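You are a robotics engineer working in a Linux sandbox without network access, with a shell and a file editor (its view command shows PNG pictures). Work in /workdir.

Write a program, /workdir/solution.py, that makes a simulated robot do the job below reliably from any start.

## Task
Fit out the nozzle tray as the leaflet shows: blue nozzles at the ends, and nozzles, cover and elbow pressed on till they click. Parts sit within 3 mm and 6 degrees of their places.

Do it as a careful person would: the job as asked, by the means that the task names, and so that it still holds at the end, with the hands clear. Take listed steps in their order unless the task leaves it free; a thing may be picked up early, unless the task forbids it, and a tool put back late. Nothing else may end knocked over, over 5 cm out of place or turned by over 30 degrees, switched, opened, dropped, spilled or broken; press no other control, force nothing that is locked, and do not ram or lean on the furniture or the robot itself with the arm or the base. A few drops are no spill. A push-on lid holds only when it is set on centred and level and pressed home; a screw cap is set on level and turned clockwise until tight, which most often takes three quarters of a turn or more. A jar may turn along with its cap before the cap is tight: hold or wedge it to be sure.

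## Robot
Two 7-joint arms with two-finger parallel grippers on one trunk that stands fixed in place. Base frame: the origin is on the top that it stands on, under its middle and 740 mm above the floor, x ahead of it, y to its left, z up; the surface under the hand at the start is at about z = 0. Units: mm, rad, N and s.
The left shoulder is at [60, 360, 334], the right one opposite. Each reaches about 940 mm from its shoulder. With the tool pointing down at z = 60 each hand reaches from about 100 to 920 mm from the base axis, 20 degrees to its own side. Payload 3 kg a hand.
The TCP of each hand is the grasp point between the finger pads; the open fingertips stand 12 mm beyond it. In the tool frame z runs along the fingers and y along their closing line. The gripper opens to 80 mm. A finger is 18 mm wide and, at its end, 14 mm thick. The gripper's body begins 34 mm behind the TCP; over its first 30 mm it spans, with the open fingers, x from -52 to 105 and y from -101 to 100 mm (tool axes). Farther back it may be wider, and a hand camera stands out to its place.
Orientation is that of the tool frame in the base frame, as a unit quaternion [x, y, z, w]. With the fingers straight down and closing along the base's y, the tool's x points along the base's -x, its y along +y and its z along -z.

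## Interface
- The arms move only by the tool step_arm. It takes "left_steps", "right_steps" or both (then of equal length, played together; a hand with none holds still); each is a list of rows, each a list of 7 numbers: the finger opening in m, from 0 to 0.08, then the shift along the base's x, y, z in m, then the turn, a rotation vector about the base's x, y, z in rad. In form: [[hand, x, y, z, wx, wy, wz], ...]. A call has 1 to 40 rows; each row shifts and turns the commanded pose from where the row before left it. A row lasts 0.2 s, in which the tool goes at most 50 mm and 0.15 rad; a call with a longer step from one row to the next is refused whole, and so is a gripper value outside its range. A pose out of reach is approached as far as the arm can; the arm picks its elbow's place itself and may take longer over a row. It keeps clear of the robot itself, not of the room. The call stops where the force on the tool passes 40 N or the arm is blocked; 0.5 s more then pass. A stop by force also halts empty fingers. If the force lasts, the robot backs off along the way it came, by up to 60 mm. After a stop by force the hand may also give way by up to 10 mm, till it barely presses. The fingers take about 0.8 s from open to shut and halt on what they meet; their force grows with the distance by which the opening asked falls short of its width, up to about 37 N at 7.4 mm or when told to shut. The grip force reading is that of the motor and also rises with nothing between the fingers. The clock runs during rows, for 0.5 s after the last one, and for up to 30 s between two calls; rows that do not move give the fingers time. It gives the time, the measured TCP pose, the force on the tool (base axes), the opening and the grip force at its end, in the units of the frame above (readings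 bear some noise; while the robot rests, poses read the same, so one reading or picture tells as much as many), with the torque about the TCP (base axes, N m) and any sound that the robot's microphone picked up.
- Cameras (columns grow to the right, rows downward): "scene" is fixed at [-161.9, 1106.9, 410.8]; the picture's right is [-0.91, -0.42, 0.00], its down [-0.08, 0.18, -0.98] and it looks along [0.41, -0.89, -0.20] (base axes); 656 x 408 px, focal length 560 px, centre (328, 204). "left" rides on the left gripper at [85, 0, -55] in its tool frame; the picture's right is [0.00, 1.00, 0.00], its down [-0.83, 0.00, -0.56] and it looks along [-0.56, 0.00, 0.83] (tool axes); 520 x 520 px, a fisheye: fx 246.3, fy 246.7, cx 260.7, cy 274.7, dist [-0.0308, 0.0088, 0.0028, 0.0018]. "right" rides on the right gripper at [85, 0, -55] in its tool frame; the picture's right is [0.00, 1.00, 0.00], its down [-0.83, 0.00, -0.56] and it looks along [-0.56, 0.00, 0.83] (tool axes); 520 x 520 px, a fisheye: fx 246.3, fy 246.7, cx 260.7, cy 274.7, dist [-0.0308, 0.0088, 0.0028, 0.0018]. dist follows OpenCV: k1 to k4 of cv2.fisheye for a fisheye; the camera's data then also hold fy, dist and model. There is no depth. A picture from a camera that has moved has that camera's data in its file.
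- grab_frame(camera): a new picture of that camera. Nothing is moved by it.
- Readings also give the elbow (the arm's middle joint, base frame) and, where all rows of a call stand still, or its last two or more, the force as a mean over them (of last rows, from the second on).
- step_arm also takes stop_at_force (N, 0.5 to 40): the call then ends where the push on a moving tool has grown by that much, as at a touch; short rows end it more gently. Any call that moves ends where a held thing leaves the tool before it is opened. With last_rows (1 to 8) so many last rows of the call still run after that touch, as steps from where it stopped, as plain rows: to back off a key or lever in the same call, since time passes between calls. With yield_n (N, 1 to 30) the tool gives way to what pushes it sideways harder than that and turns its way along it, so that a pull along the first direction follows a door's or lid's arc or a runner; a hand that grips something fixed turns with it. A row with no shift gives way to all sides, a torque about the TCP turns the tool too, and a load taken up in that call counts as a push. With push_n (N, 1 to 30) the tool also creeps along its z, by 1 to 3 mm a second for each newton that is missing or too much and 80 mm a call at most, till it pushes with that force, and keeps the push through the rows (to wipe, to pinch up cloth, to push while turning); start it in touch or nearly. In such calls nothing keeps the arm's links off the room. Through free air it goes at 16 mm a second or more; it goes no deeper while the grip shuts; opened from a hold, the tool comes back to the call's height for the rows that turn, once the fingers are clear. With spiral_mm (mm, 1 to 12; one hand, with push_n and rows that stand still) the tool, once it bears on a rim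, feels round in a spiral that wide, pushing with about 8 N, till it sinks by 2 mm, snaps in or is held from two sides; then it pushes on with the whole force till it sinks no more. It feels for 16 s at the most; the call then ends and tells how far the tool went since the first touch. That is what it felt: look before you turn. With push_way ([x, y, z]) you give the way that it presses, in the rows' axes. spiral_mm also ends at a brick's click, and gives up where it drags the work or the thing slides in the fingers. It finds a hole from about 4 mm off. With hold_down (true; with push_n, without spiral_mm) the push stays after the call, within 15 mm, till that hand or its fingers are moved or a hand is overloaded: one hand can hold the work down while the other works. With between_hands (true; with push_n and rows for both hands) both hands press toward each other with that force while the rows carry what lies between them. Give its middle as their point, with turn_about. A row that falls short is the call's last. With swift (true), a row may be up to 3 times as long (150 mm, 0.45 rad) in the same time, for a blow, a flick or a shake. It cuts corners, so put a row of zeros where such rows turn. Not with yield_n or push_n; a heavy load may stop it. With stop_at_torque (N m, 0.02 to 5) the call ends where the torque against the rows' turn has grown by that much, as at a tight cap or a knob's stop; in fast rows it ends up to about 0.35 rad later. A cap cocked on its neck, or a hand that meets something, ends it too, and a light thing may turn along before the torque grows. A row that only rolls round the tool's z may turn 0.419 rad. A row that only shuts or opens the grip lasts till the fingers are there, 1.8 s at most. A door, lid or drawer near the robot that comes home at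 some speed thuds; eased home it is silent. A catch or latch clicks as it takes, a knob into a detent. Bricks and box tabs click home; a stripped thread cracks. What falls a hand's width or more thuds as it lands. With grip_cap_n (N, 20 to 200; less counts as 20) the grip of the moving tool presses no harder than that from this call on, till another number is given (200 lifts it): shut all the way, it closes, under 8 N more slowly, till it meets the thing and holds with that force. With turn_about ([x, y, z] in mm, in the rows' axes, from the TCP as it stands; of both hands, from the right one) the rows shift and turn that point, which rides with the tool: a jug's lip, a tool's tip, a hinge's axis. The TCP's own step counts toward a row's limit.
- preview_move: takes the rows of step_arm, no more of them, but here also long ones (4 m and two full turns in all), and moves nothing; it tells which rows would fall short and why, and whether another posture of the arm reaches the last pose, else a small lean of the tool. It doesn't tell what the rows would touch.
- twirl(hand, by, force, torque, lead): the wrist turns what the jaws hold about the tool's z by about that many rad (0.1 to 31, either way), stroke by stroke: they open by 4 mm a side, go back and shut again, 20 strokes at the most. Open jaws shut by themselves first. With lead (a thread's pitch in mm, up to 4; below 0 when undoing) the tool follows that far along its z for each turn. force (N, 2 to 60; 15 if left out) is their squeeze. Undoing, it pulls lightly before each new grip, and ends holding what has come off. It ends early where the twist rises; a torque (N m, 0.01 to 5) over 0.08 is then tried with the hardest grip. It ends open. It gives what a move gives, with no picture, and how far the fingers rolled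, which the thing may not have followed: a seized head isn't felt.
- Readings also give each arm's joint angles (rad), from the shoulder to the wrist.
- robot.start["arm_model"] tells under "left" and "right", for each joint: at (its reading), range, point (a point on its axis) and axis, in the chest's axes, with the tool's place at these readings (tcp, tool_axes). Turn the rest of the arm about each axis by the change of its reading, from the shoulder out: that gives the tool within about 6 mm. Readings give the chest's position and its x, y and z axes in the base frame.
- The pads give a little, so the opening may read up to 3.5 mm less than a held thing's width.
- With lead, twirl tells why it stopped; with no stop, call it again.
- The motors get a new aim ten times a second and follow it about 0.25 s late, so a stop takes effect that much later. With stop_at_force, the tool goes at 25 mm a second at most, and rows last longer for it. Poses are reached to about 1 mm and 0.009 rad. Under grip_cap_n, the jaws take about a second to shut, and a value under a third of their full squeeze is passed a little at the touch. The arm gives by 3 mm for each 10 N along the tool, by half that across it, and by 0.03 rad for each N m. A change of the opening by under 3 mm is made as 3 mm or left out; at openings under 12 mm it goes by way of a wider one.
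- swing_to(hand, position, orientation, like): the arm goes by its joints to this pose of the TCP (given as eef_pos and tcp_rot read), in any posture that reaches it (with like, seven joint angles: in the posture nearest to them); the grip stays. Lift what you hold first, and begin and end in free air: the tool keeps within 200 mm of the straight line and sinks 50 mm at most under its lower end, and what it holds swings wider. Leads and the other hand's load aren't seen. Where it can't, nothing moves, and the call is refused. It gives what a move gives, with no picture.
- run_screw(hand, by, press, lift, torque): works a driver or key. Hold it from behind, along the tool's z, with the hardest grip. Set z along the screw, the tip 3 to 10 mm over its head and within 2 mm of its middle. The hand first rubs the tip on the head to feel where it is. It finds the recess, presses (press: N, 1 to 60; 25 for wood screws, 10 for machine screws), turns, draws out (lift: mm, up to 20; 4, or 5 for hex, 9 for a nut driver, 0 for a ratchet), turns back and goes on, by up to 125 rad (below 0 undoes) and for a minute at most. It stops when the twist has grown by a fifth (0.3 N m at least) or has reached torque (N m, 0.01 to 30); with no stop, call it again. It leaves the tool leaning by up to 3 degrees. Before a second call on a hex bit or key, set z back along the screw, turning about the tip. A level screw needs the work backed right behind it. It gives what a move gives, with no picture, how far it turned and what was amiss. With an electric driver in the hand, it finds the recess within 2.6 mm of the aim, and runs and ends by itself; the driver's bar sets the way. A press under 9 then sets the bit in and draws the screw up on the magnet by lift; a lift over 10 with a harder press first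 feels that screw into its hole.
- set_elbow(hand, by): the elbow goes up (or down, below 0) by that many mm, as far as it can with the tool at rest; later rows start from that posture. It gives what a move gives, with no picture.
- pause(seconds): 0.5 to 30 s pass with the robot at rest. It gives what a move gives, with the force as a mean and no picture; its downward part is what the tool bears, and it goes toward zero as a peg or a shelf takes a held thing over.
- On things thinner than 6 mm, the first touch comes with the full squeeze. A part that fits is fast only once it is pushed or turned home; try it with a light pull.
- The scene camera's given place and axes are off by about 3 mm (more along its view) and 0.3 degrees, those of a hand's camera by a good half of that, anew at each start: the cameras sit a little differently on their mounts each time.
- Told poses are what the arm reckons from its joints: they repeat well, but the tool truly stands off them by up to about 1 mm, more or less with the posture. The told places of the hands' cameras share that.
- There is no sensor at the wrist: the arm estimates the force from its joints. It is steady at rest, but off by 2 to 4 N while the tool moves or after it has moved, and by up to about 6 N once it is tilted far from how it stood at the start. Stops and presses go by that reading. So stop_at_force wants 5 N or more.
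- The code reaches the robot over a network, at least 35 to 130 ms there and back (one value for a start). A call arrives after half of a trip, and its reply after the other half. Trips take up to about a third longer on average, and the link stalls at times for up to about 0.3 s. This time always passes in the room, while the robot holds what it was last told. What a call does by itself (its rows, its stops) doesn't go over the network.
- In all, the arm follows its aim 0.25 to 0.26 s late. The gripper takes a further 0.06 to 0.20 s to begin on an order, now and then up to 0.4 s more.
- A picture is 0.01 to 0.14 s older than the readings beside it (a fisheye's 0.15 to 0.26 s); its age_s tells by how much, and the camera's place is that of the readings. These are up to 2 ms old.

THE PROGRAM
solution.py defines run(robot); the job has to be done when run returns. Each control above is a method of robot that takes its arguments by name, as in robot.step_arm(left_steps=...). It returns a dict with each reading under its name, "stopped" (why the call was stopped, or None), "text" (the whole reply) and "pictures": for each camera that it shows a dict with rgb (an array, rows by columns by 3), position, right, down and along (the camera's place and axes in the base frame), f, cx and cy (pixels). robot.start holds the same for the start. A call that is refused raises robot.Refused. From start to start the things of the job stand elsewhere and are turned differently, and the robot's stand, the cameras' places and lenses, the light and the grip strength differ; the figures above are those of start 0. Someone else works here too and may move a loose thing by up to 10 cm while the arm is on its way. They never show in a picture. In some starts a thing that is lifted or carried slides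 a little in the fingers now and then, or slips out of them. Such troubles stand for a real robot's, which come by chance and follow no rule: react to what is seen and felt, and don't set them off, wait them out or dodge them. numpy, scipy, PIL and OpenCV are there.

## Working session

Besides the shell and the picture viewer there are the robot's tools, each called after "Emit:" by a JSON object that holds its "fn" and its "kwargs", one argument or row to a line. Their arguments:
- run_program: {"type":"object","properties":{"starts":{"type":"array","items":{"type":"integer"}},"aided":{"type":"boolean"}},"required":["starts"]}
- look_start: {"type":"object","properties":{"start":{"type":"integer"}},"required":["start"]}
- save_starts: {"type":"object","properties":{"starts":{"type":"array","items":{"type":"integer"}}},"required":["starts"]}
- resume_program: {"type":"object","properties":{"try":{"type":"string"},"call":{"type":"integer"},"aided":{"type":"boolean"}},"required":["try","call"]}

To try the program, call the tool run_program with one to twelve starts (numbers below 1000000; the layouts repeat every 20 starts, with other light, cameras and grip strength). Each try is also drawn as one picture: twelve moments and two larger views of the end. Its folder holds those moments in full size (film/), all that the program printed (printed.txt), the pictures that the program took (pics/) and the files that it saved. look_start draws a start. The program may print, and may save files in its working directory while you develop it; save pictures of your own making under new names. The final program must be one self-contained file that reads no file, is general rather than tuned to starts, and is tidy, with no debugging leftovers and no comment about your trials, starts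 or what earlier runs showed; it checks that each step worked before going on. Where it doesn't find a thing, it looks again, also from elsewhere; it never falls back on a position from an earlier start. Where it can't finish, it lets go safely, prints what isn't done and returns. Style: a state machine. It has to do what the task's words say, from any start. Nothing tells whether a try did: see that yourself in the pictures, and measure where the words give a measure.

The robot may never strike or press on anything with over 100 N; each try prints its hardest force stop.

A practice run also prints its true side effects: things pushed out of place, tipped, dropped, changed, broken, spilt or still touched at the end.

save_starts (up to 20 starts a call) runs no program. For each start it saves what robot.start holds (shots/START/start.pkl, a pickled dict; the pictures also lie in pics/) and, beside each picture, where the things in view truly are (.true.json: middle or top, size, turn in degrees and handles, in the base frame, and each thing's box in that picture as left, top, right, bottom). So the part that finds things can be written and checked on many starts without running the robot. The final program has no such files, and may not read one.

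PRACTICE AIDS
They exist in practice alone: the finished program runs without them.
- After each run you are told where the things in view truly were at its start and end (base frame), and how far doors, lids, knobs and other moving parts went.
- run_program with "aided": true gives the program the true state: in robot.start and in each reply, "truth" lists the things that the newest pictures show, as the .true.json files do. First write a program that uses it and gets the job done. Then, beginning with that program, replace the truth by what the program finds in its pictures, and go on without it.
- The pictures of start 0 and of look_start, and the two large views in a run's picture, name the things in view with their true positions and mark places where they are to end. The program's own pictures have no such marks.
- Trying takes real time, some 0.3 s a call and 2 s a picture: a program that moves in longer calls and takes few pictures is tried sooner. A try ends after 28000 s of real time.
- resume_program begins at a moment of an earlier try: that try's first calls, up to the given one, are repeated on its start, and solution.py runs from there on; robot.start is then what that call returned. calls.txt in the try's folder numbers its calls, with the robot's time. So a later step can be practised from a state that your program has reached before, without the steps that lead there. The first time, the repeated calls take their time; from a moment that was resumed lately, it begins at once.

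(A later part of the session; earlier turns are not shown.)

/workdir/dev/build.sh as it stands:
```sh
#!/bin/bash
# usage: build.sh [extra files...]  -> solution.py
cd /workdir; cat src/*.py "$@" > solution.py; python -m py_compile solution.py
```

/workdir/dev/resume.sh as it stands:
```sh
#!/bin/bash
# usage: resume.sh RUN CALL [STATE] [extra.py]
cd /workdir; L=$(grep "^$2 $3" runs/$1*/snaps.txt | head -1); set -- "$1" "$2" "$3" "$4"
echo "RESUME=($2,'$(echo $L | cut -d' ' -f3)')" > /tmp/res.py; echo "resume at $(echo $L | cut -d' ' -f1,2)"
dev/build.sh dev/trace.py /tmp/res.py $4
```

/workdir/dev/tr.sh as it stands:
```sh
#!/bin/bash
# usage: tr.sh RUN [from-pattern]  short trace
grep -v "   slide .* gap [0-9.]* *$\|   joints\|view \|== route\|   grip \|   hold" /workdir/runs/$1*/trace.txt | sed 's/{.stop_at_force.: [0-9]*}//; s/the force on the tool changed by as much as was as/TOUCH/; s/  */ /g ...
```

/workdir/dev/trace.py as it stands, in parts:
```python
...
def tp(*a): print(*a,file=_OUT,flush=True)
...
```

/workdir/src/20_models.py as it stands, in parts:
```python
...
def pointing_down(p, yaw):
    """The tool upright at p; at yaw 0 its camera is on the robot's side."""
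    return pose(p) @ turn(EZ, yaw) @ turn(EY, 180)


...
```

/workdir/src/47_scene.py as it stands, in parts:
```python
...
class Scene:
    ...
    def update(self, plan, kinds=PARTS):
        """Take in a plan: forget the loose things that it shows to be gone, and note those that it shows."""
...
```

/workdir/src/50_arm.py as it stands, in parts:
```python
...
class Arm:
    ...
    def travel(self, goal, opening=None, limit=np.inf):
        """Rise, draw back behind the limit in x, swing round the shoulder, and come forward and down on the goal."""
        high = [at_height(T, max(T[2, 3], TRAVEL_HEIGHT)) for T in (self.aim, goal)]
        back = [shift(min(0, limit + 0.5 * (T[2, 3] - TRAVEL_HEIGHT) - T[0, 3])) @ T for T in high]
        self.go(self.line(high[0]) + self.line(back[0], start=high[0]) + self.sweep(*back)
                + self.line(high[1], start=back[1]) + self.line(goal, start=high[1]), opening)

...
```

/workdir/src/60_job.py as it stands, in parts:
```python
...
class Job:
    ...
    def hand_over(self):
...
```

```bash
cd /workdir; for r in 20 21 33; do echo "#### $r"; dev/tr.sh 040_start$r | grep -B12 -A3 '!!' | cut -c1-170; done | head -150
```

```text
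#### 20
 part [443. 30. 20.1] up=False sc=1.00 grip right cost 1.3 w8.0 o20 at [427.7 33.4 25.8] yaw -12 lean 0 room 3.8 cpu 13.7
== inspect [white nozzle] t=409.2 call=172
 part [442.7 28.5 19.1] up=False sc=0.85 grip right cost 2.9 w8.0 o20 at [427.5 31.9 27.4] yaw -12 lean 0 room 3.8 cpu 1.7
== approach [white nozzle] t=431.1 call=175
 fit approach drip sup 0.87 at [440.1 29.3 19.1] d [-0.1 -0. 0.1] ERR [0. 0.6 -0.9] tilt 89.6/90 yaw 77.7/-103.0
== pick [white nozzle] t=434.9 call=177
 feel right at [428.4 31.5 27.5] goal [428.4 31.8 27.4] F [0.0, -0.8, 0.4] gap 20.6 
== hand_over [white nozzle] t=442.1 call=181
 swing left [-0. -0.7 -0.7 2.7 -0.5 1.1 -0.3] -> [-1.3 1. 1.9 2.6 -0.7 0.5 1.1] err [-0.1 -0. -0.1]
 fit hand_over drip sup 0.89 at [410.9 -47. 137.4] d [1.6 -1.5 -0.6] ERR [-0.1 1.1 -0.4] tilt 44.4/45 yaw 178.0/-74.0
 feel left at [410.3 -32. 150.8] goal [410.6 -33. 151.7] F [0.2, 1.3, 0.9] gap 32.5 
 swing right [-0.6 -0.9 1.1 2.6 0.9 1.2 -1.6] -> [0.6 -0.4 0. 2.6 0. 0.9 -0.9] err [0.6 0.5 0.4]
 !! Refused it found no way there; nothing moved
== recover [white nozzle] t=474.9 call=197
== present [white nozzle] t=476.5 call=198
 fit find_in_hand drip sup 0.71 at [219.6 -205.7 100.9] d [-0.1 0.2 -0.2] ERR [1.6 1.3 -0.1] tilt 0.2/2 yaw 30.0/135.0
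--
 part [386.6 -6.2 19.6] up=False sc=0.75 grip left cost 2.1 w8.0 o20 at [382.1 8.7 28. ] yaw -73 lean 0 room 3.6 cpu 1.2
== inspect [blue nozzle] t=515.0 call=224
 part [387.9 -6.7 18.9] up=False sc=0.82 grip left cost 2.8 w8.0 o20 at [383.4 8.2 27.3] yaw -73 lean 0 room 3.3 cpu 1.6
== approach [blue nozzle] t=519.7 call=226
 fit approach drip sup 0.89 at [387. -3.6 18.8] d [0.1 -0.4 -0.1] ERR [0.8 0.5 -1.2] tilt 90.5/90 yaw 16.3/16.0
== pick [blue nozzle] t=523.3 call=228
 feel left at [383.4 7.7 28.2] goal [383.6 7.8 27.3] F [1.5, 0.5, 1.3] gap 19.9 
== hand_over [blue nozzle] t=530.4 call=232
 swing right [-0.3 -0.6 -0.4 2.7 -0.3 1. -0.5] -> [-1.3 1. 1.9 2.6 -0.7 0.5 1. ] err [-0.3 0.5 -0.2]
 fit hand_over drip sup 0.76 at [409.2 47.8 137.9] d [0.3 -0.3 -0.3] ERR [0.1 2.6 -1. ] tilt 45.4/45 yaw 0.3/77.0
 feel right at [409.2 33.1 152.4] goal [409. 33.5 152. ] F [1.0, -5.7, 2.9] gap 31.6 
 swing left [-1.4 0.7 2.1 2.6 -0.7 1.1 -0.4] -> [0.6 -0.4 0. 2.6 0. 0.9 -0.9] err [-0.5 -0.1 -0. ]
 !! Refused it found no way there; nothing moved
== recover [blue nozzle] t=563.4 call=248
== present [blue nozzle] t=564.9 call=249
 fit find_in_hand drip sup 0.76 at [250.6 48.8 102.1] d [0.3 0.1 0.3] ERR [-0.4 2.8 -0.9] tilt 0.1/1 yaw 90.3/169.0
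--
 feel left at [413.2 -32.5 152.9] goal [412.7 -32. 152.7] F [0.5, 2.3, 1.7] gap 34.3 
 swing right [-0.5 -0.7 1.1 2.6 0.7 1.1 -1.5] -> [0.6 -0.4 0. 2.6 0. 0.9 -0.9] err [-0.1 0. -0.5]
 swing left [0.2 -0.1 0.7 2.3 0.1 0.9 -2.3] -> [0.6 -0.1 0.2 2.3 0. 0.9 -2.3] err [-0.6 0.4 0.4]
== present [elbow] t=869.2 call=421
 fit find_in_hand elbow sup 0.84 at [251.2 -143.5 100.7] d [-0.2 -0.1 0.1] ERR [1.1 1.5 -0.3] tilt 0.3/2 yaw -90.6/-91.0
 fit find_in_hand elbow sup 0.88 at [251.2 -144.6 100.2] d [-0.2 -1.1 -0.5] ERR [1.1 0.5 -0.8] tilt 0.5/2 yaw -90.7/-91.0
 fit find_seat cover sup 0.79 at [251. -109.6 61.2] d [-0.1 -0.2 -0.8] ERR [0. 1.4 -1.3] tilt 0.1/0 yaw -90.0/-90.0
 fit find_in_hand elbow sup 0.84 at [251.2 -109.6 96.3] d [0. -0.1 -0. ] ERR [0.1 1.3 -0.7] tilt 0.3/1 yaw -90.2/-90.0
 fit find_in_hand elbow sup 0.85 at [251.1 -110.6 95.8] d [0. -1. -0.5] ERR [0.1 0.5 -1.2] tilt 0.5/1 yaw -90.2/-90.0
 fit find_seat cover sup 0.82 at [251. -109.6 61.2] d [-0. -0. -0.8] ERR [0. 1.3 -1.3] tilt 0.1/0 yaw -90.0/-90.0
== insert [elbow] t=874.7 call=425
 feel left at [251.2 -109.3 108.1] goal [251.1 -109. 96.9] F [0.4, 0.9, 1.8] gap 17.0 TOUCH 
 !! Trouble it has landed 10 mm above its seat and 0 mm beside it
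== recover [elbow] t=878.9 call=427
== present [elbow] t=880.4 call=428
 fit find_in_hand elbow sup 0.84 at [251.3 -144.4 100.2] d [-0. -0.1 0.1] ERR [0.3 1.6 -0.8] tilt 0.3/1 yaw -89.7/-90.0
#### 21
 feel left at [410.5 -32.7 152.5] goal [410.9 -32.8 152.3] F [0.3, 1.0, 1.2] gap 33.9 
 swing right [0.3 -0.4 0.3 2.6 0.2 0.9 -1.1] -> [0.6 -0.4 0. 2.6 0. 0.9 -0.9] err [-0.2 0.3 0.3]
 swing left [0.2 -0.1 0.7 2.3 0.1 0.9 -2.3] -> [0.7 -0.1 0.2 2.3 0. 0.9 -2.3] err [-0.4 -0.2 0.1]
== present [elbow] t=874.0 call=449
 fit find_in_hand elbow sup 0.81 at [251.1 -144.3 100.1] d [-0.1 -0. -0.2] ERR [0.1 0.7 -0.9] tilt 0.5/2 yaw -89.9/-90.0
 fit find_in_hand elbow sup 0.85 at [251.1 -145.4 99.5] d [-0.1 -0.2 0.2] ERR [0.1 -0.3 -1.4] tilt 1.0/2 yaw -90.0/-90.0
 fit find_seat cover sup 0.84 at [251. -110. 61.3] d [-0.3 0.1 -0.7] ERR [0. 0. -1.2] tilt 0.0/0 yaw -90.2/-90.0
 fit find_in_hand elbow sup 0.81 at [251.5 -109.8 97. ] d [-0. -0.1 -0. ] ERR [0.5 0.2 0.1] tilt 0.2/1 yaw -90.0/-90.0
 fit find_in_hand elbow sup 0.82 at [251.5 -110.6 96.6] d [-0. -0.8 -0.5] ERR [0.5 -0.5 -0.3] tilt 0.4/1 yaw -90.1/-90.0
 fit find_seat cover sup 0.78 at [251.1 -109.9 61.6] d [0.1 0.1 -0.4] ERR [0.1 0.1 -0.9] tilt 0.1/0 yaw -90.2/-90.0
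== insert [elbow] t=879.2 call=453
 feel left at [251.6 -110.3 109.1] goal [251.1 -110.3 98.3] F [-0.9, -0.7, 1.1] gap 16.8 TOUCH 
 !! Trouble it has landed 10 mm above its seat and 0 mm beside it
== recover [elbow] t=883.0 call=455
== present [elbow] t=884.4 call=456
 fit find_in_hand elbow sup 0.81 at [250.6 -144.7 98.7] d [-0. -0.1 -0. ] ERR [0.5 0.3 -0.3] tilt 0.2/1 yaw -90.0/-90.0
 fit find_in_hand elbow sup 0.83 at [250.6 -145.4 98.3] d [0. -0.8 -0.5] ERR [0.5 -0.4 -0.7] tilt 0.4/1 yaw -90.0/-90.0
 fit find_seat cover sup 0.83 at [251.4 -110.1 61.1] d [0.3 -0.2 -0.9] ERR [0.4 -0.1 -1.4] tilt 0.0/0 yaw -90.1/-90.0
 fit find_in_hand elbow sup 0.80 at [251.8 -110.5 96.6] d [0. -0.1 -0. ] ERR [0.8 0.6 -0.3] tilt 0.2/1 yaw -90.0/-90.0
 fit find_in_hand elbow sup 0.82 at [251.8 -111. 96.3] d [0. -0.6 -0.3] ERR [0.8 0.1 -0.7] tilt 0.2/1 yaw -90.1/-90.0
 fit find_seat cover sup 0.77 at [251.2 -110.1 61.3] d [-0.2 -0.9 -0.7] ERR [0.2 -0.1 -1.2] tilt 0.0/0 yaw -90.0/-90.0
== insert [elbow] t=887.3 call=460
 feel left at [251.3 -110.5 109.1] goal [251.2 -110.4 98. ] F [0.3, 0.2, 2.0] gap 16.8 TOUCH 
 !! Trouble it has landed 10 mm above its seat and 0 mm beside it
== recover [elbow] t=891.0 call=462
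== present [elbow] t=892.4 call=463
 fit find_in_hand elbow sup 0.75 at [250.7 -144.8 98.9] d [0. 0.1 -0.1] ERR [0.6 0.3 -0.1] tilt 0.2/0 yaw -84.6/-85.0
#### 33
 swing left [-0.8 0.3 1.8 2.3 -0.3 0.9 1.1] -> [0.7 -0.1 0.2 2.3 0. 0.9 0.8] err [-0. -0.1 0.2]
== present [white nozzle] t=370.1 call=185
 fit find_in_hand drip sup 0.79 at [219.7 -305.9 101.7] d [-0.1 0.2 -0.3] ERR [-0.3 1.1 -0.3] tilt 0.3/1 yaw 30.3/114.0
 fit find_in_hand drip sup 0.83 at [219.4 -306.2 101.4] d [0.4 0.5 0.4] ERR [-0.6 0.8 -0.6] tilt 0.9/1 yaw 30.0/114.0
 fit find_seat liner sup 0.89 at [249.1 -209.1 33.7] d [-0.5 0.4 -0.3] ERR [-0.9 0.9 -0.3] tilt 0.0/0 yaw -90.0/-90.0
 fit find_seat None sup 0.89 at [249.4 -209.6 -0.2] d [0.3 -0.5 0.1]
 fit find_in_hand drip sup 0.76 at [250.3 -289.7 53.8] d [-0. 0. -0.] ERR [0.3 1.2 -0.2] tilt 0.2/1 yaw 29.9/114.0
 fit find_in_hand drip sup 0.77 at [250.1 -289.8 53.8] d [-0.2 -0. -0. ] ERR [0.2 1.2 -0.2] tilt 1.2/1 yaw 29.8/114.0
 fit find_seat liner sup 0.87 at [249. -209.3 33.1] d [-0.2 -0.2 -0.9] ERR [-1. 0.7 -0.9] tilt 0.1/0 yaw -90.0/-90.0
 fit find_seat None sup 0.83 at [249.3 -210. -0.9] d [0.3 -0.7 -0.1]
== insert [white nozzle] t=379.3 call=189
 feel left at [249.3 -290.5 64.5] goal [249. -289.9 52.4] F [-0.9, 2.1, -0.3] gap 15.0 TOUCH 
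 !! Trouble it has landed 11 mm above its seat and 1 mm beside it
== recover [white nozzle] t=383.2 call=191
== present [white nozzle] t=384.7 call=192
 fit find_in_hand drip sup 0.84 at [219. -307.1 101.5] d [-0. 0. -0.] ERR [-0. 0.9 -0.5] tilt 0.2/2 yaw 29.8/114.0
--
== approach [blue nozzle] t=510.0 call=268
 fit approach drip sup 0.89 at [419.1 -9.5 18.8] d [0.1 0.3 -0.2] ERR [-0.5 0.3 -1.2] tilt 90.1/90 yaw 127.4/127.0
== pick [blue nozzle] t=513.1 call=270
 feel right at [409.9 -16.8 27.3] goal [409.6 -16.8 27.2] F [-2.2, -1.6, -0.8] gap 19.8 
== hand_over [blue nozzle] t=520.1 call=274
 swing left [-0.7 -0.5 -0. 2.7 0. 1. -0.7] -> [-1.3 1. 1.9 2.6 -0.7 0.5 1.1] err [0.7 0. 0.2]
 fit hand_over drip sup 0.85 at [410.6 -47.1 138.2] d [0.8 0.5 -0.6] ERR [-0.4 0.1 0.2] tilt 46.4/45 yaw -179.6/-117.0
 feel left at [410.2 -32.4 152.3] goal [410.3 -32.6 151.9] F [-2.3, 0.4, 0.8] gap 32.1 
 swing right [-0.2 -0.5 0.8 2.6 0.4 1. -1.3] -> [0.6 -0.4 0. 2.6 0. 0.9 -0.9] err [0. 0.4 0.2]
 swing left [-0.8 0.3 1.7 2.3 -0.3 0.9 1.1] -> [0.7 -0. 0.2 2.3 0. 0.9 0.9] err [0.2 0.3 -0.3]
== present [blue nozzle] t=553.5 call=290
 slide left at [249.4 -324.9 138.6] goal [232. -363.3 122. ] F [-1.1, 0.8, -0.4] gap 14.7 out of reach 
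 !! Trouble the left arm was halted: out of reach
== recover [blue nozzle] t=558.9 call=291
== present [blue nozzle] t=560.3 call=292
 fit find_in_hand drip sup 0.52 at [248.9 -333.4 102.8] d [0.1 -0.2 0.4] ERR [-0.1 0.6 -0.2] tilt 0.1/1 yaw 60.5/131.0
```

```bash
cd /workdir; grep -B8 -A6 "Refused" runs/040_start20/trace.txt | grep "joints\|swing\|!!" | cut -c1-150; grep -B22 -A8 "out of reach" runs/040_start33/trace.txt | grep "joints\|swing\|!!\|slide" | cut -c1-150
```

```text
   joints right [ 410. -116.  192.] yaw 90 lean 44 [-0.7 -0.4  1.2  2.7  1.5  1.  -2.3]
   joints right [ 380. -116.  270.] yaw 90 lean 0 [-0.6 -0.9  1.1  2.6  0.9  1.2 -1.6]
   swing right [-0.6 -0.9  1.1  2.6  0.9  1.2 -1.6] -> [ 0.6 -0.4  0.   2.6  0.   0.9 -0.9] err [0.6 0.5 0.4]
   joints right [ 330. -600.  300.] yaw 0 lean 0 [-0.3 -0.6 -0.4  2.7 -0.3  1.  -0.5]
   joints left [411. -33. 152.] yaw -3 lean 0 [-0.2  0.5  1.1  2.3 -0.6  0.7  1.2]
   joints left [380. -33. 270.] yaw -3 lean 0 [-0.8  0.3  1.8  2.3 -0.3  0.9  1.1]
   !! Refused it found no way there; nothing moved
   joints left [380. -33. 300.] yaw -3 lean 0 [-0.9  0.3  1.9  2.2 -0.4  1.   1.1]
   joints left [ 221. -206.  122.] yaw -150 lean 0 [ 0.2  0.9  1.2  2.  -1.   1.  -0.7]
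   joints left [410. 117. 191.] yaw -90 lean 46 [-1.4  1.1  1.4  2.8 -1.   0.3 -0.7]
   joints left [380. 117. 270.] yaw -90 lean 0 [-1.4  0.7  2.1  2.6 -0.7  1.1 -0.4]
   swing left [-1.4  0.7  2.1  2.6 -0.7  1.1 -0.4] -> [ 0.6 -0.4  0.   2.6  0.   0.9 -0.9] err [-0.5 -0.1 -0. ]
   joints left [330. 600. 300.] yaw -0 lean 0 [-0.3 -0.6 -0.4  2.7 -0.3  1.  -0.5]
   joints right [409.  34. 152.] yaw 1 lean 0 [-0.2  0.5  1.1  2.3 -0.6  0.7  1.3]
   joints right [380.  34. 270.] yaw 1 lean 0 [-0.8  0.3  1.7  2.3 -0.3  0.9  1.1]
   !! Refused it found no way there; nothing moved
   joints right [380.  34. 300.] yaw 1 lean 0 [-0.9  0.3  1.9  2.2 -0.4  1.   1.1]
   joints right [250.  50. 122.] yaw 90 lean 0 [-0.2  0.5  1.3  2.5 -0.9  0.7  0.2]
   joints right [410. -60. 135.] yaw 90 lean 0 [ 0.3  0.1  0.4  2.5 -0.1  0.5 -0.8]
   joints right [410. -60. 135.] yaw 90 lean 45 [-0.   0.1  0.6  2.6  1.6  0.6 -2.5]
   swing left [-0.7 -0.5 -0.   2.7  0.   1.  -0.7] -> [-1.3  1.   1.9  2.6 -0.7  0.5  1.1] err [0.7 0.  0.2]
   joints left [410.  -9. 175.] yaw -0 lean 45 [-0.7  0.8  1.2  2.6 -0.7 -0.   1. ]
   joints left [410. -18. 166.] yaw 0 lean 46 [-0.7  0.8  1.1  2.6 -0.7 -0.1  1. ]
   joints right [ 410. -117.  192.] yaw 90 lean 45 [-0.1 -0.2  0.5  2.7  1.4  0.8 -2.3]
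   joints right [ 380. -117.  270.] yaw 90 lean 0 [-0.2 -0.5  0.8  2.6  0.4  1.  -1.3]
   swing right [-0.2 -0.5  0.8  2.6  0.4  1.  -1.3] -> [ 0.6 -0.4  0.   2.6  0.   0.9 -0.9] err [0.  0.4 0.2]
   joints right [ 330. -600.  300.] yaw 0 lean 0 [-0.3 -0.6 -0.4  2.7 -0.3  1.  -0.5]
   joints left [410. -33. 152.] yaw 0 lean 0 [-0.2  0.5  1.1  2.3 -0.6  0.7  1.3]
   joints left [380. -33. 270.] yaw 0 lean 0 [-0.8  0.3  1.7  2.3 -0.3  0.9  1.1]
   swing left [-0.8  0.3  1.7  2.3 -0.3  0.9  1.1] -> [ 0.7 -0.   0.2  2.3  0.   0.9  0.9] err [ 0.2  0.3 -0.3]
   joints left [ 249. -325.  139.] yaw -107 lean 0 [ 0.6  1.   1.   1.5 -0.9  1.1 -0.1]
   slide left  at [ 249.4 -324.9  138.6] goal [ 232.  -363.3  122. ] F [-1.1, 0.8, -0.4] gap 14.7  out of reach 
   !! Trouble the left arm was halted: out of reach
   joints left [ 249. -325.  169.] yaw -107 lean 0 [ 0.6  1.   1.1  1.5 -0.9  1.2 -0.1]
   joints left [ 249. -333.  122.] yaw -120 lean 0 [ 0.6  1.1  1.1  1.4 -1.   1.2 -0.3]
```

```bash
cd /workdir; cat src/10_geometry.py src/30_camera.py src/40_fit.py
```

```text
from collections import namedtuple
from functools import lru_cache
from itertools import product

import cv2
import numpy as np
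from scipy.spatial.transform import Rotation

# ---------------------------------------------------------------- frames (mm, rad; poses are 4 x 4 matrices)

EX, EY, EZ = np.eye(3)


def unit(v):
    v = np.asarray(v, float)
    return v / (np.linalg.norm(v, axis=-1, keepdims=True) + 1e-12)


def pose(p=(0, 0, 0), R=None):
    T = np.eye(4)
    T[:3, 3] = p
    if R is not None:
        T[:3, :3] = R
    return T


def shift(x=0.0, y=0.0, z=0.0):
    return pose((x, y, z))


def turn(axis, degrees):
    return pose(R=Rotation.from_rotvec(np.radians(degrees) * unit(axis)).as_matrix())


def twist(x):
    """The pose for a shift x[:3] and a rotation vector x[3:]."""
    return pose(x[:3], cv2.Rodrigues(np.array(x[3:], float))[0])


def inverse(T):
    return pose(-T[:3, :3].T @ T[:3, 3], T[:3, :3].T)


def apply(T, P):
    return np.asarray(P, float) @ T[:3, :3].T + T[:3, 3]


def rotation_between(A, B):
    """The rotation vector, in the outer axes, that takes pose A to pose B."""
    return Rotation.from_matrix(B[:3, :3] @ A[:3, :3].T).as_rotvec()


def angle(a, b):
    return np.degrees(np.arccos(np.clip(unit(a) @ unit(b), -1, 1)))


def heading(v):
    return np.degrees(np.arctan2(v[1], v[0]))


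def blend(A, B, s):
    R = Rotation.from_rotvec(s * rotation_between(A, B)).as_matrix() @ A[:3, :3]
    return pose(A[:3, 3] + s * (B[:3, 3] - A[:3, 3]), R)


def raised(T, by):
    return shift(z=by) @ T


def at_height(T, z):
    return raised(T, z - T[2, 3])


def level(T):
    return pose(T[:3, 3]) @ turn(EZ, heading(T[:3, 0]))


def wrap(degrees):
    return (degrees + 180) % 360 - 180


def across(axis):
    """Two unit vectors square to the axis and to each other."""
    u = unit(np.cross(axis, EX if abs(axis[0]) < 0.8 else EY))
    return u, np.cross(axis, u)


# ---------------------------------------------------------------- solids

class Line:
    """A straight edge."""

    def __init__(self, a, b):
        self.a, self.b = np.array(a, float), np.array(b, float)

    def edges(self, eye, step):
        n = max(2, int(np.linalg.norm(self.b - self.a) / step))
        s = (np.arange(n)[:, None] + 0.5) / n
        return self.a + s * (self.b - self.a), np.tile(unit(self.b - self.a), (n, 1))


class Ring:
    """A round edge, such as the rim of a hole."""

    def __init__(self, centre, radius, axis=EZ):
        self.centre, self.radius, self.axis = np.array(centre, float), radius, unit(axis)

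    def edges(self, eye, step):
        n = max(16, int(2 * np.pi * self.radius / step))
        a = np.arange(n)[:, None] * 2 * np.pi / n
        u, v = across(self.axis)
        return self.centre + self.radius * (np.cos(a) * u + np.sin(a) * v), np.cos(a) * v - np.sin(a) * u


class Rod:
    """A cylinder, or a cone's frustum, between two points; its rims may be rounded."""

    def __init__(self, a, b, ra, rb=None, fillet=0.0):
        self.a, self.b, self.fillet = np.array(a, float), np.array(b, float), fillet
        self.ra, self.rb = ra, ra if rb is None else rb
        self.length, self.axis = np.linalg.norm(self.b - self.a), unit(self.b - self.a)

    def distance(self, P):
        d = P - self.a
        h = d @ self.axis
        r = np.sqrt(np.maximum((d * d).sum(-1) - h * h, 0))
        dr = r - (self.ra + (self.rb - self.ra) * np.clip(h / self.length, 0, 1)) + self.fillet
        dh = np.maximum(-h, h - self.length) + self.fillet
        return np.hypot(np.maximum(dr, 0), np.maximum(dh, 0)) + np.minimum(np.maximum(dr, dh), 0) - self.fillet

    def rim(self, centre, radius, outward, eye, step):
        """A rounded rim shows as its contour where it turns away from the eye, and by its shading elsewhere."""
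        P, tangent = Ring(centre, radius, self.axis).edges(eye, step)
        radial = unit(P - centre)
        side, end = (radial * (eye - P)).sum(1, keepdims=True), (eye - P) @ outward[:, None]
        normal = unit(np.where(side * end < 0, abs(end) * radial + abs(side) * outward, radial + outward))
        return P + self.fillet * (normal - radial - outward), tangent

    def edges(self, eye, step):
        found = [self.rim(self.a, self.ra, -self.axis, eye, step), self.rim(self.b, self.rb, self.axis, eye, step)]
        d = eye - self.a
        h = d @ self.axis
        out = d - h * self.axis
        c = (self.ra + (self.rb - self.ra) * h / self.length) / (np.linalg.norm(out) + 1e-9)
        if abs(c) < 0.95:
            for side in (1, -1):
                n = c * unit(out) + side * np.sqrt(1 - c * c) * np.cross(self.axis, unit(out))
                inset = self.fillet * self.axis
                found.append(Line(self.a + self.ra * n + inset, self.b + self.rb * n - inset).edges(eye, step))
        return np.vstack([p for p, _ in found]), np.vstack([t for _, t in found])

    def corners(self):
        return gather_edges([Ring(self.a, self.ra, self.axis), Ring(self.b, self.rb, self.axis)], None, 100)[0]

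    def surface(self, step):
        levels = np.linspace(0, 1, int(np.ceil(self.length / step)) + 1)
        rings = [Ring(self.a + s * (self.b - self.a), self.ra + s * (self.rb - self.ra), self.axis) for s in levels]
        return np.vstack([gather_edges(rings, None, step)[0], self.a, self.b])


class Nut(Rod):
    """A level six-sided prism with a flat on top; its radius is that of the flats."""

    def spokes(self, first):
        return np.array([turn(self.axis, first + 60 * i)[:3, 2] for i in range(6)])

    def distance(self, P):
        h = (P - self.a) @ self.axis
        return np.maximum(((P - self.a) @ self.spokes(0).T).max(-1) - self.ra, np.maximum(-h, h - self.length))

    def edges(self, eye, step):
        rim = self.spokes(30) * self.ra / np.cos(np.pi / 6)
        lines = [Line(end + rim[i - 1], end + rim[i]) for end in (self.a, self.b) for i in range(6)]
        return gather_edges(lines + [Line(self.a + r, self.b + r) for r in rim], eye, step)


class Box:
    """A block, square to the axes, between two corners."""

    def __init__(self, a, b):
        self.lo, self.hi = np.minimum(a, b).astype(float), np.maximum(a, b).astype(float)

    def distance(self, P):
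        q = np.maximum(self.lo - P, P - self.hi)
        return np.linalg.norm(np.maximum(q, 0), axis=-1) + np.minimum(q.max(-1), 0)

    def edges(self, eye, step):
        """The contour of a flat block: on each side its lower edge if that side faces the eye, else its upper one."""
        lines = rectangle(*(self.hi - self.lo)[:2], self.hi[2], (self.lo + self.hi)[:2] / 2)
        for line in lines:
            if np.cross(line.b - line.a, EZ) @ (eye - line.a) > 0:
                line.a[2] = line.b[2] = self.lo[2]
        return gather_edges(lines, eye, step)

    def corners(self):
        return self.surface(1e6)

    def surface(self, step):
        ticks = [np.linspace(lo, hi, int(np.ceil((hi - lo) / step)) + 1) for lo, hi in zip(self.lo, self.hi)]
        P = np.stack(np.meshgrid(*ticks), -1).reshape(-1, 3)
        return P[self.distance(P) > -1e-6]


def gather_edges(items, eye, step):
    parts = [item.edges(eye, step) for item in items]
    return np.vstack([p for p, _ in parts]), np.vstack([t for _, t in parts])


def rectangle(length, width, z, middle=(0, 0)):
    corners = [(middle[0] + sx * length / 2, middle[1] + sy * width / 2, z)
               for sx, sy in ((1, 1), (-1, 1), (-1, -1), (1, -1))]
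    return [Line(corners[i - 1], corners[i]) for i in range(4)]


class Shape:
    """A thing's solids and the further edges (marks) by which it is seen, in its own frame."""

    def __init__(self, solids, marks=(), step=1.5):
        self.solids, self.step = solids, step
        self.drawn = [s for s in solids if isinstance(s, Rod)] + list(marks)
        self.corners = [s.corners() for s in solids]

    def distance(self, P):
        return np.min([s.distance(P) for s in self.solids], axis=0)

    def surface(self, step):
        return np.vstack([s.surface(step) for s in self.solids])

    def hides(self, P, eye, margin):
        """Which points cannot be seen from the eye because of this shape."""
        if not self.solids:
            return np.zeros(len(P), bool)
        way = np.r_[0.6, 1.2, np.arange(2.0, 20), np.arange(20.0, 90, 2)]
        rays = P[:, None] + way[:, None] * unit(eye - P)[:, None]
        return self.distance(rays).min(1) < margin

    def outline(self, eye):
        """Points and tangents of the edges that show from the eye."""
        P, tangent = gather_edges(self.drawn, eye, self.step)
        seen = ~self.hides(P, eye, -0.12)
        return P[seen], tangent[seen]

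# ---------------------------------------------------------------- pictures

MOUNT = pose((85, 0, -55), np.array([(0, 1, 0), (-0.82625, 0, -0.5633), (-0.5633, 0, 0.82625)]).T)
LENS_FIELD = 1.04


def in_sight(tool, P):
    """Which points lie within the field of the tool's camera and well in front of its own fingers."""
    eye = MOUNT[:3, 3]
    ray = unit(apply(inverse(tool), P) - eye)
    return (ray @ MOUNT[:3, 2] > np.cos(LENS_FIELD - 0.04)) & (ray[..., 0] * (TIP - eye[2]) > ray[..., 2] * (12 - eye[0]))


class View:
    """One picture of a hand's camera, with the camera's pose corrected by its calibrated mount."""

    def __init__(self, picture, gap):
        axes = np.array([picture[k] for k in ("right", "down", "along")], float).T
        u, _, vt = np.linalg.svd(axes)
        self.tool = pose(picture["position"], u @ vt) @ inverse(MOUNT)
        self.gap = gap
        self.set_mount(MOUNT)
        self.centre = np.array([picture["cx"], picture["cy"]]) - 0.5
        self.focal = np.array([picture["f"], picture["fy"]])
        self.dist = np.array(picture["dist"], float)
        self.rgb = cv2.GaussianBlur(np.asarray(picture["rgb"], np.float32), (0, 0), 0.6)
        h, w = self.rgb.shape[:2]
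        own_body = self.rgb[int(0.89 * h):int(0.95 * h), int(0.35 * w):int(0.65 * w)]
        white = np.median(own_body.reshape(-1, 3), axis=0)
        self.rgb *= white.mean() / white
        self.rgb /= np.percentile(self.rgb[int(0.1 * h):int(0.8 * h), int(0.2 * w):int(0.8 * w)].mean(-1), 90)

    def set_mount(self, mount):
        self.T = self.tool @ mount
        self.eye = self.T[:3, 3]

    def off_axis(self, P):
        return np.arccos(np.clip(unit(P - self.eye) @ self.T[:3, 2], -1, 1))

    def project(self, P):
        c = (P - self.eye) @ self.T[:3, :3]
        r = np.hypot(c[..., 0], c[..., 1]) + 1e-9
        a = np.arctan2(r, c[..., 2])
        k, a2 = self.dist, a * a
        bent = a * (1 + a2 * (k[0] + a2 * (k[1] + a2 * (k[2] + a2 * k[3]))))
        return self.centre + self.focal * c[..., :2] * (bent / r)[..., None]

    def sample(self, uv):
        uv = uv.astype(np.float32)
        return cv2.remap(self.rgb, uv[..., 0], uv[..., 1], cv2.INTER_CUBIC, borderMode=cv2.BORDER_REPLICATE)

# ---------------------------------------------------------------- fitting a shape's edges to pictures

OPPONENT = np.array([[0.58, 0.58, 0.58], [1.4, -1.4, 0.0], [0.8, 0.8, -1.6]], np.float32)


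def own_hand(view):
    """The blockers that a view always has: the hand that carries its camera."""
    return [(Shape(fingers(view.gap) + HAND_BODY[:3]), view.tool)]


def visible_outline(shape, T, view, blockers=()):
    """The shape's edges at pose T as this view shows them: points and tangents in the shape's frame."""
    P, tangent = shape.outline(apply(inverse(T), view.eye))
    world = apply(T, P)
    seen = view.off_axis(world) < LENS_FIELD - 0.05
    for blocker, at in blockers:
        back = inverse(at)
        seen &= ~blocker.hides(apply(back, world), apply(back, view.eye), 0.3)
    return P[seen], tangent[seen]


def image_normals(view, T, P, tangent):
    uv = view.project(apply(T, P))
    along = unit(view.project(apply(T, P + 0.1 * tangent)) - uv)
    return uv, np.stack([-along[:, 1], along[:, 0]], -1)


def find_edges(view, uv, normal, reach):
    """For each point the nearest strong edge along its normal: its offset in pixels and its contrast."""
    s = np.arange(-reach - 1.5, reach + 1.51, 0.5)
    side = np.stack([normal[:, 1], -normal[:, 0]], -1)
    line = uv[:, None] + s[:, None] * normal[:, None]
    colour = sum(view.sample(line + k * side[:, None]) for k in (-1, 0, 1)) @ OPPONENT.T / 3
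    slope = np.linalg.norm(colour[:, 4:] - colour[:, :-4], axis=-1)
    slope /= np.sqrt(colour[..., 0].mean(1, keepdims=True) + 0.1)
    left, mid, right, s = slope[:, :-2], slope[:, 1:-1], slope[:, 2:], s[3:-3]
    merit = np.sqrt(mid) * ((mid >= left) & (mid > right)) * np.exp(-0.7 * (s / reach) ** 2)
    i, k = np.arange(len(uv)), merit.argmax(1)
    left, mid, right = left[i, k], mid[i, k], right[i, k]
    offset = s[k] + 0.25 * (left - right) / np.minimum(left - 2 * mid + right, -1e-6)
    found = merit[i, k] > 0
    return np.where(found, offset, 0), np.where(found, mid, 0)


class Fit:
    """A fitted pose, with the share of the outline that lies on edges of the pictures."""

    def __init__(self, T, support):
        self.T, self.support = T, support


def fit_edges(shape, T, sights, sigma, frame=None, reaches=(5, 3, 2, 1.5)):
    """Refine pose T on sights, a list of (view, blockers).

    sigma tells how far the pose may stray along and about the axes of frame (mm, degrees; by default
    the base's axes at the shape's origin).
    """
    frame = pose(T[:3, 3]) if frame is None else frame
    rest = inverse(frame) @ T
    sigma = np.r_[sigma[:3], np.radians(sigma[3:])]
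    free = np.flatnonzero(sigma)

    def placed(x):
        full = np.zeros(6)
        full[free] = x * sigma[free]
        return frame @ twist(full) @ rest

    x, support = np.zeros(len(free)), 0.0
    for reach in reaches:
        now, found = placed(x), []
        for view, blockers in sights:
            P, tangent = visible_outline(shape, now, view, blockers)
            if len(P):
                uv, normal = image_normals(view, now, P, tangent)
                offset, contrast = find_edges(view, uv, normal, reach)
                found.append((view, P, uv + offset[:, None] * normal, normal, contrast))
        if not found:
            return Fit(T, 0.0)

        def misses(y):
            at = placed(y)
            return np.concatenate([((v.project(apply(at, P)) - aim) * n).sum(1) for v, P, aim, n, _ in found])

        contrast = np.concatenate([f[4] for f in found])
        trust = np.clip((contrast - 0.03) / 0.15, 0, 1)
        r = misses(x)
        J = np.stack([(misses(x + 0.01 * e) - r) / 0.01 for e in np.eye(len(x))], 1)
        dx = np.zeros(len(x))
        for scale in (1.0, 0.6, 0.4, 0.3):
            w = trust / (1 + ((r + J @ dx) / (scale * reach)) ** 2) ** 2
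            dx = -np.linalg.solve(J.T @ (w[:, None] * J) + np.eye(len(x)), J.T @ (w * r) + x)
        x = x + dx
        support = float(np.mean((np.abs(misses(x)) < 0.8) & (contrast > 0.06)))
    return Fit(placed(x), support)


def search_edges(shape, T, sights, spans, steps, frame=None):
    """The pose near T whose outline lies best on edges, from a grid along and about the axes of frame."""
    frame = pose(T[:3, 3]) if frame is None else frame
    ticks = [step * np.arange(-int(span / step), int(span / step) + 1) for span, step in zip(spans, steps)]
    moves = np.stack(np.meshgrid(*ticks), -1).reshape(-1, 6)
    poses = np.tile(np.eye(4), (len(moves), 1, 1))
    poses[:, :3, 3], poses[:, :3, :3] = moves[:, :3], Rotation.from_rotvec(np.radians(moves[:, 3:])).as_matrix()
    poses = frame @ poses @ inverse(frame) @ T
    strengths = []
    for view, blockers in sights:
        P, tangent = visible_outline(shape, T, view, blockers)
        if len(P):
            _, normal = image_normals(view, T, P, tangent)
            uv = view.project(P @ poses[:, :3, :3].transpose(0, 2, 1) + poses[:, None, :3, 3])
            one, other = (view.sample(uv + k * normal) @ OPPONENT.T for k in (1.3, -1.3))
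            step = np.linalg.norm(one - other, axis=-1) / np.sqrt(np.abs(one + other)[..., 0] / 2 + 0.1)
            strengths.append(step / (step + 0.25))
    if not strengths:
        return T
    farness = ((moves / np.maximum(spans, 1e-6)) ** 2).sum(1)
    return poses[(np.hstack(strengths).mean(1) - 0.01 * farness).argmax()]


def calibrate_mount(view):
    """Where the camera truly sits on the hand, from its own open finger pads; None if they are not made out."""
    marks = pad_marks(view.gap)
    P, tangent = marks.outline(np.zeros(3))
    _, normal = image_normals(view, view.tool, P, tangent)
    lateral = np.arange(-4, 4.1, 0.8)
    offsets = np.stack(np.meshgrid(lateral, lateral, np.arange(-9, 9.1)), -1).reshape(-1, 3) @ MOUNT[:3, :3].T
    uv = view.project(apply(view.tool, P[None] + offsets[:, None]))
    one, other = (np.abs(view.sample(uv + k * normal).mean(-1)) + 0.02 for k in (1.5, -1.5))
    start = view.tool @ pose(offsets[np.abs(np.log(one / other)).sum(1).argmax()])
    fit = fit_edges(marks, start, [(view, ())], (3, 3, 3, 0, 0, 0), reaches=(2, 1.5, 1.5))
    return inverse(fit.T) @ view.tool @ MOUNT if fit.support > 0.6 else None
```

```bash
cd /workdir; cat > /tmp/x1.py <<'EOF'
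def experiment(j):
    real=j.straighten
    def st(arm):
        if arm is not j.holder: return real(arm)
        tp('elbow',arm.readings[arm.side+'_elbow'],arm.readings[arm.side+'_joint angles'])
        for by in (100,100,200):
            r=j.robot.set_elbow(hand=arm.side,by=by); arm.readings.update(r)
            tp('set_elbow',by,r['time_s'],r[arm.side+'_elbow'],r[arm.side+'_joint angles'],(arm.measured-arm.aim)[:3,3].round(1),r['text'][:200])
    j.straighten=st
    j.hand_over()
    for p,yaw in (((250,-234,122),-120),((250,-334,122),-120),((250,-334,122),-90),((250,-86,122),-90),((250,-86,122),0),((250,0,122),90)):
        try:
            j.travel(j.holder,pointing_down(p,yaw)); a=j.holder; tp('at',p,yaw,a.readings[a.side+'_elbow'],a.readings[a.side+'_joint angles'])
        except Trouble as e: tp('trouble',p,yaw,e)
EOF
dev/resume.sh 040_start33 274 hand_over /tmp/x1.py
```

```text
resume at 274 hand_over
```

Emit:
{"fn": "resume_program", "kwargs": {
  "try": "040_start33",
  "call": 274,
  "aided": true
}}

```text
start 33: the program crashed; ended at 520 s after 0 calls; force stops 0; side effects: wt nozzle5 is still touched; picture: runs/041_start33/film.png
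truly, at the start (base frame, mm): tray liner middle [440.0, -20.0, 30.0], turned -90.0 degrees; splash cone middle [386.0, -234.0, 23.0], turned 12.0 degrees; white drip nozzle middle [389.0, 133.0, 20.0], turned 0.0 degrees; white drip nozzle middle [379.0, 27.0, 20.0], turned 176.0 degrees; blue drip nozzle middle [340.0, 56.0, 28.0], turned -90.0 degrees; white drip nozzle middle [340.0, -32.0, 28.0], turned -90.0 degrees; white drip nozzle middle [351.0, -189.0, 20.0], turned 174.0 degrees; blue drip nozzle middle [375.0, -52.0, 20.0], turned -115.0 degrees; tray cover middle [469.0, -339.0, 25.0], turned 93.0 degrees; feed elbow middle [355.0, -470.0, 20.0], turned -158.0 degrees; tray leaflet middle [630.0, -206.0, 133.0], turned -89.0 degrees; tray kit board middle [335.0, -210.0, 16.0], turned -90.0 degrees; nozzle tray middle [250.0, -210.0, 35.0], turned -90.0 degrees
truly, at the end (base frame, mm): tray liner middle [250.0, -210.0, 40.0], turned -90.0 degrees; splash cone middle [386.0, -234.0, 23.0], turned 12.0 degrees; white drip nozzle middle [250.0, -175.0, 37.0], turned 135.0 degrees; white drip nozzle middle [250.0, -247.0, 37.0], turned 109.0 degrees; blue drip nozzle middle [250.0, -87.0, 38.0], turned -89.0 degrees; white drip nozzle middle [250.0, -131.0, 37.0], turned -134.0 degrees; white drip nozzle middle [250.0, -291.0, 37.0], turned 113.0 degrees; blue drip nozzle middle [422.0, -8.0, 50.0], turned 127.0 degrees; tray cover middle [469.0, -339.0, 25.0], turned 93.0 degrees; feed elbow middle [355.0, -471.0, 20.0], turned -158.0 degrees; tray kit board middle [335.0, -210.0, 16.0], turned -90.0 degrees; nozzle tray middle [250.0, -211.0, 35.0], turned -90.0 degrees; tray leaflet middle [630.0, -206.0, 133.0], turned -89.0 degrees
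Traceback (most recent call last):
  File "solution.py", line 1770, in run
    if 'experiment' in globals(): experiment(j); _dump(); return
                                  ~~~~~~~~~~^^^
  File "solution.py", line 1785, in experiment
    j.hand_over()
    ~~~~~~~~~~~^^
  File "solution.py", line 1690, in g
    _snap(self,name)
    ~~~~~^^^^^^^^^^^
  File "solution.py", line 1757, in _snap
    b=io.BytesIO(); _P(b).dump((name,j,_SAVED[0]))
                    ~~~~~~~~~~^^^^^^^^^^^^^^^^^^^^
AttributeError: Can't get local object 'experiment.<locals>.st'
```

```bash
cd /workdir; R=$(ls -d runs/* | tail -1); echo $R; grep -v "view\|fit " $R/trace.txt | cut -c1-330 | tail -32
```

```text
runs/041_start33
== hand_over [blue nozzle] t=520.1 call=274
```

```bash
cd /workdir; sed -i 's/^def experiment(j):/def _snap(*a): pass\ndef experiment(j):/' /tmp/x1.py; dev/resume.sh 040_start33 274 hand_over /tmp/x1.py
```

```text
resume at 274 hand_over
```

Emit:
{"fn": "resume_program", "kwargs": {
  "try": "040_start33",
  "call": 274,
  "aided": true
}}

```text
start 33: the program ran to its end; ended at 575 s after 23 calls; force stops 0; side effects: wt nozzle5 is still touched; picture: runs/042_start33/film.png
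truly, at the start (base frame, mm): tray liner middle [440.0, -20.0, 30.0], turned -90.0 degrees; splash cone middle [386.0, -234.0, 23.0], turned 12.0 degrees; white drip nozzle middle [389.0, 133.0, 20.0], turned 0.0 degrees; white drip nozzle middle [379.0, 27.0, 20.0], turned 176.0 degrees; blue drip nozzle middle [340.0, 56.0, 28.0], turned -90.0 degrees; white drip nozzle middle [340.0, -32.0, 28.0], turned -90.0 degrees; white drip nozzle middle [351.0, -189.0, 20.0], turned 174.0 degrees; blue drip nozzle middle [375.0, -52.0, 20.0], turned -115.0 degrees; tray cover middle [469.0, -339.0, 25.0], turned 93.0 degrees; feed elbow middle [355.0, -470.0, 20.0], turned -158.0 degrees; tray leaflet middle [630.0, -206.0, 133.0], turned -89.0 degrees; tray kit board middle [335.0, -210.0, 16.0], turned -90.0 degrees; nozzle tray middle [250.0, -210.0, 35.0], turned -90.0 degrees
truly, at the end (base frame, mm): tray liner middle [250.0, -210.0, 40.0], turned -90.0 degrees; splash cone middle [386.0, -234.0, 23.0], turned 12.0 degrees; white drip nozzle middle [250.0, -175.0, 37.0], turned 135.0 degrees; white drip nozzle middle [250.0, -247.0, 37.0], turned 109.0 degrees; blue drip nozzle middle [250.0, -87.0, 38.0], turned -89.0 degrees; white drip nozzle middle [250.0, -131.0, 37.0], turned -134.0 degrees; white drip nozzle middle [250.0, -291.0, 37.0], turned 113.0 degrees; blue drip nozzle middle [251.0, -2.0, 106.0], turned -19.0 degrees; tray cover middle [469.0, -339.0, 25.0], turned 93.0 degrees; feed elbow middle [355.0, -471.0, 20.0], turned -158.0 degrees; nozzle tray middle [250.0, -211.0, 35.0], turned -90.0 degrees; tray kit board middle [335.0, -210.0, 16.0], turned -90.0 degrees; tray leaflet middle [630.0, -206.0, 133.0], turned -89.0 degrees
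```

```bash
cd /workdir; R=$(ls -d runs/* | tail -1); echo $R; grep -v "view\|fit " $R/trace.txt | cut -c1-330 | tail -32
```

```text
runs/042_start33
left_eef_pos: [410.7, -32.4, 151.7]
left_tcp_rot: [-0.001, 1.0, 0.0, 0.0]
left_ft_force: [-0.7, 0.6, -1.2]
left_ft_torque: [0.21, -0.26, -0.29]
left_finger_gap: 14.7
left_grasp_force: 32
set_elbow 100 552.2 [165.0, 254.1, 624.0] [0.728, 0.22, 0.112, 2.307, -0.042, 0.616, 0.873] [ 0.   0.3 -0.2] time_s: 552.2
left_eef_pos: [410.8, -32.3, 151.6]
left_tcp_rot: [-0.001, 1.0, 0.0, 0.0]
left_ft_force: [-0.6, 0.6, -1.2]
left_ft_torque: [0.2, -0.24, -0.29]
left_finger_gap: 14.7
left_grasp_force: 32.
set_elbow 200 553.0 [165.0, 254.1, 624.0] [0.728, 0.22, 0.112, 2.307, -0.042, 0.616, 0.873] [ 0.   0.3 -0.2] time_s: 553.0
left_eef_pos: [410.8, -32.3, 151.6]
left_tcp_rot: [-0.001, 1.0, 0.0, 0.0]
left_ft_force: [-0.7, 0.6, -1.1]
left_ft_torque: [0.22, -0.25, -0.3]
left_finger_gap: 14.7
left_grasp_force: 33.
   joints left [ 250. -234.  122.] yaw -120 lean 0 [ 0.8  0.6  0.5  1.9 -0.4  0.7 -0.6]
at (250, -234, 122) -120 [191.0, 166.0, 562.1] [0.817, 0.562, 0.466, 1.922, -0.358, 0.744, -0.604]
   joints left [ 250. -334.  122.] yaw -120 lean 0 [ 0.6  1.1  1.   1.4 -1.   1.2 -0.3]
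at (250, -334, 122) -120 [266.9, 130.0, 437.8] [0.609, 1.1, 1.009, 1.41, -0.96, 1.166, -0.34]
   joints left [ 250. -334.  122.] yaw -90 lean 0 [ 0.6  1.1  1.   1.4 -1.   1.2  0.2]
at (250, -334, 122) -90 [266.0, 128.9, 437.2] [0.616, 1.103, 1.009, 1.4, -0.963, 1.171, 0.183]
   joints left [250. -86. 122.] yaw -90 lean 0 [-0.2  0.7  1.3  2.4 -1.   0.8  0.3]
at (250, -86, 122) -90 [294.1, 316.0, 557.9] [-0.152, 0.71, 1.269, 2.368, -1.012, 0.826, 0.278]
   joints left [250. -86. 122.] yaw 0 lean 0 [ 0.   0.5  1.1  2.4 -0.7  0.6  1.7]
at (250, -86, 122) 0 [233.9, 284.0, 600.0] [0.016, 0.461, 1.089, 2.405, -0.719, 0.641, 1.67]
   joints left [250.   0. 122.] yaw 90 lean 0 [-0.6  1.1  1.5  2.6 -1.3  1.1 -2.8]
at (250, 0, 122) 90 [339.9, 436.1, 484.0] [-0.552, 1.058, 1.503, 2.58, -1.337, 1.11, -2.758]
```

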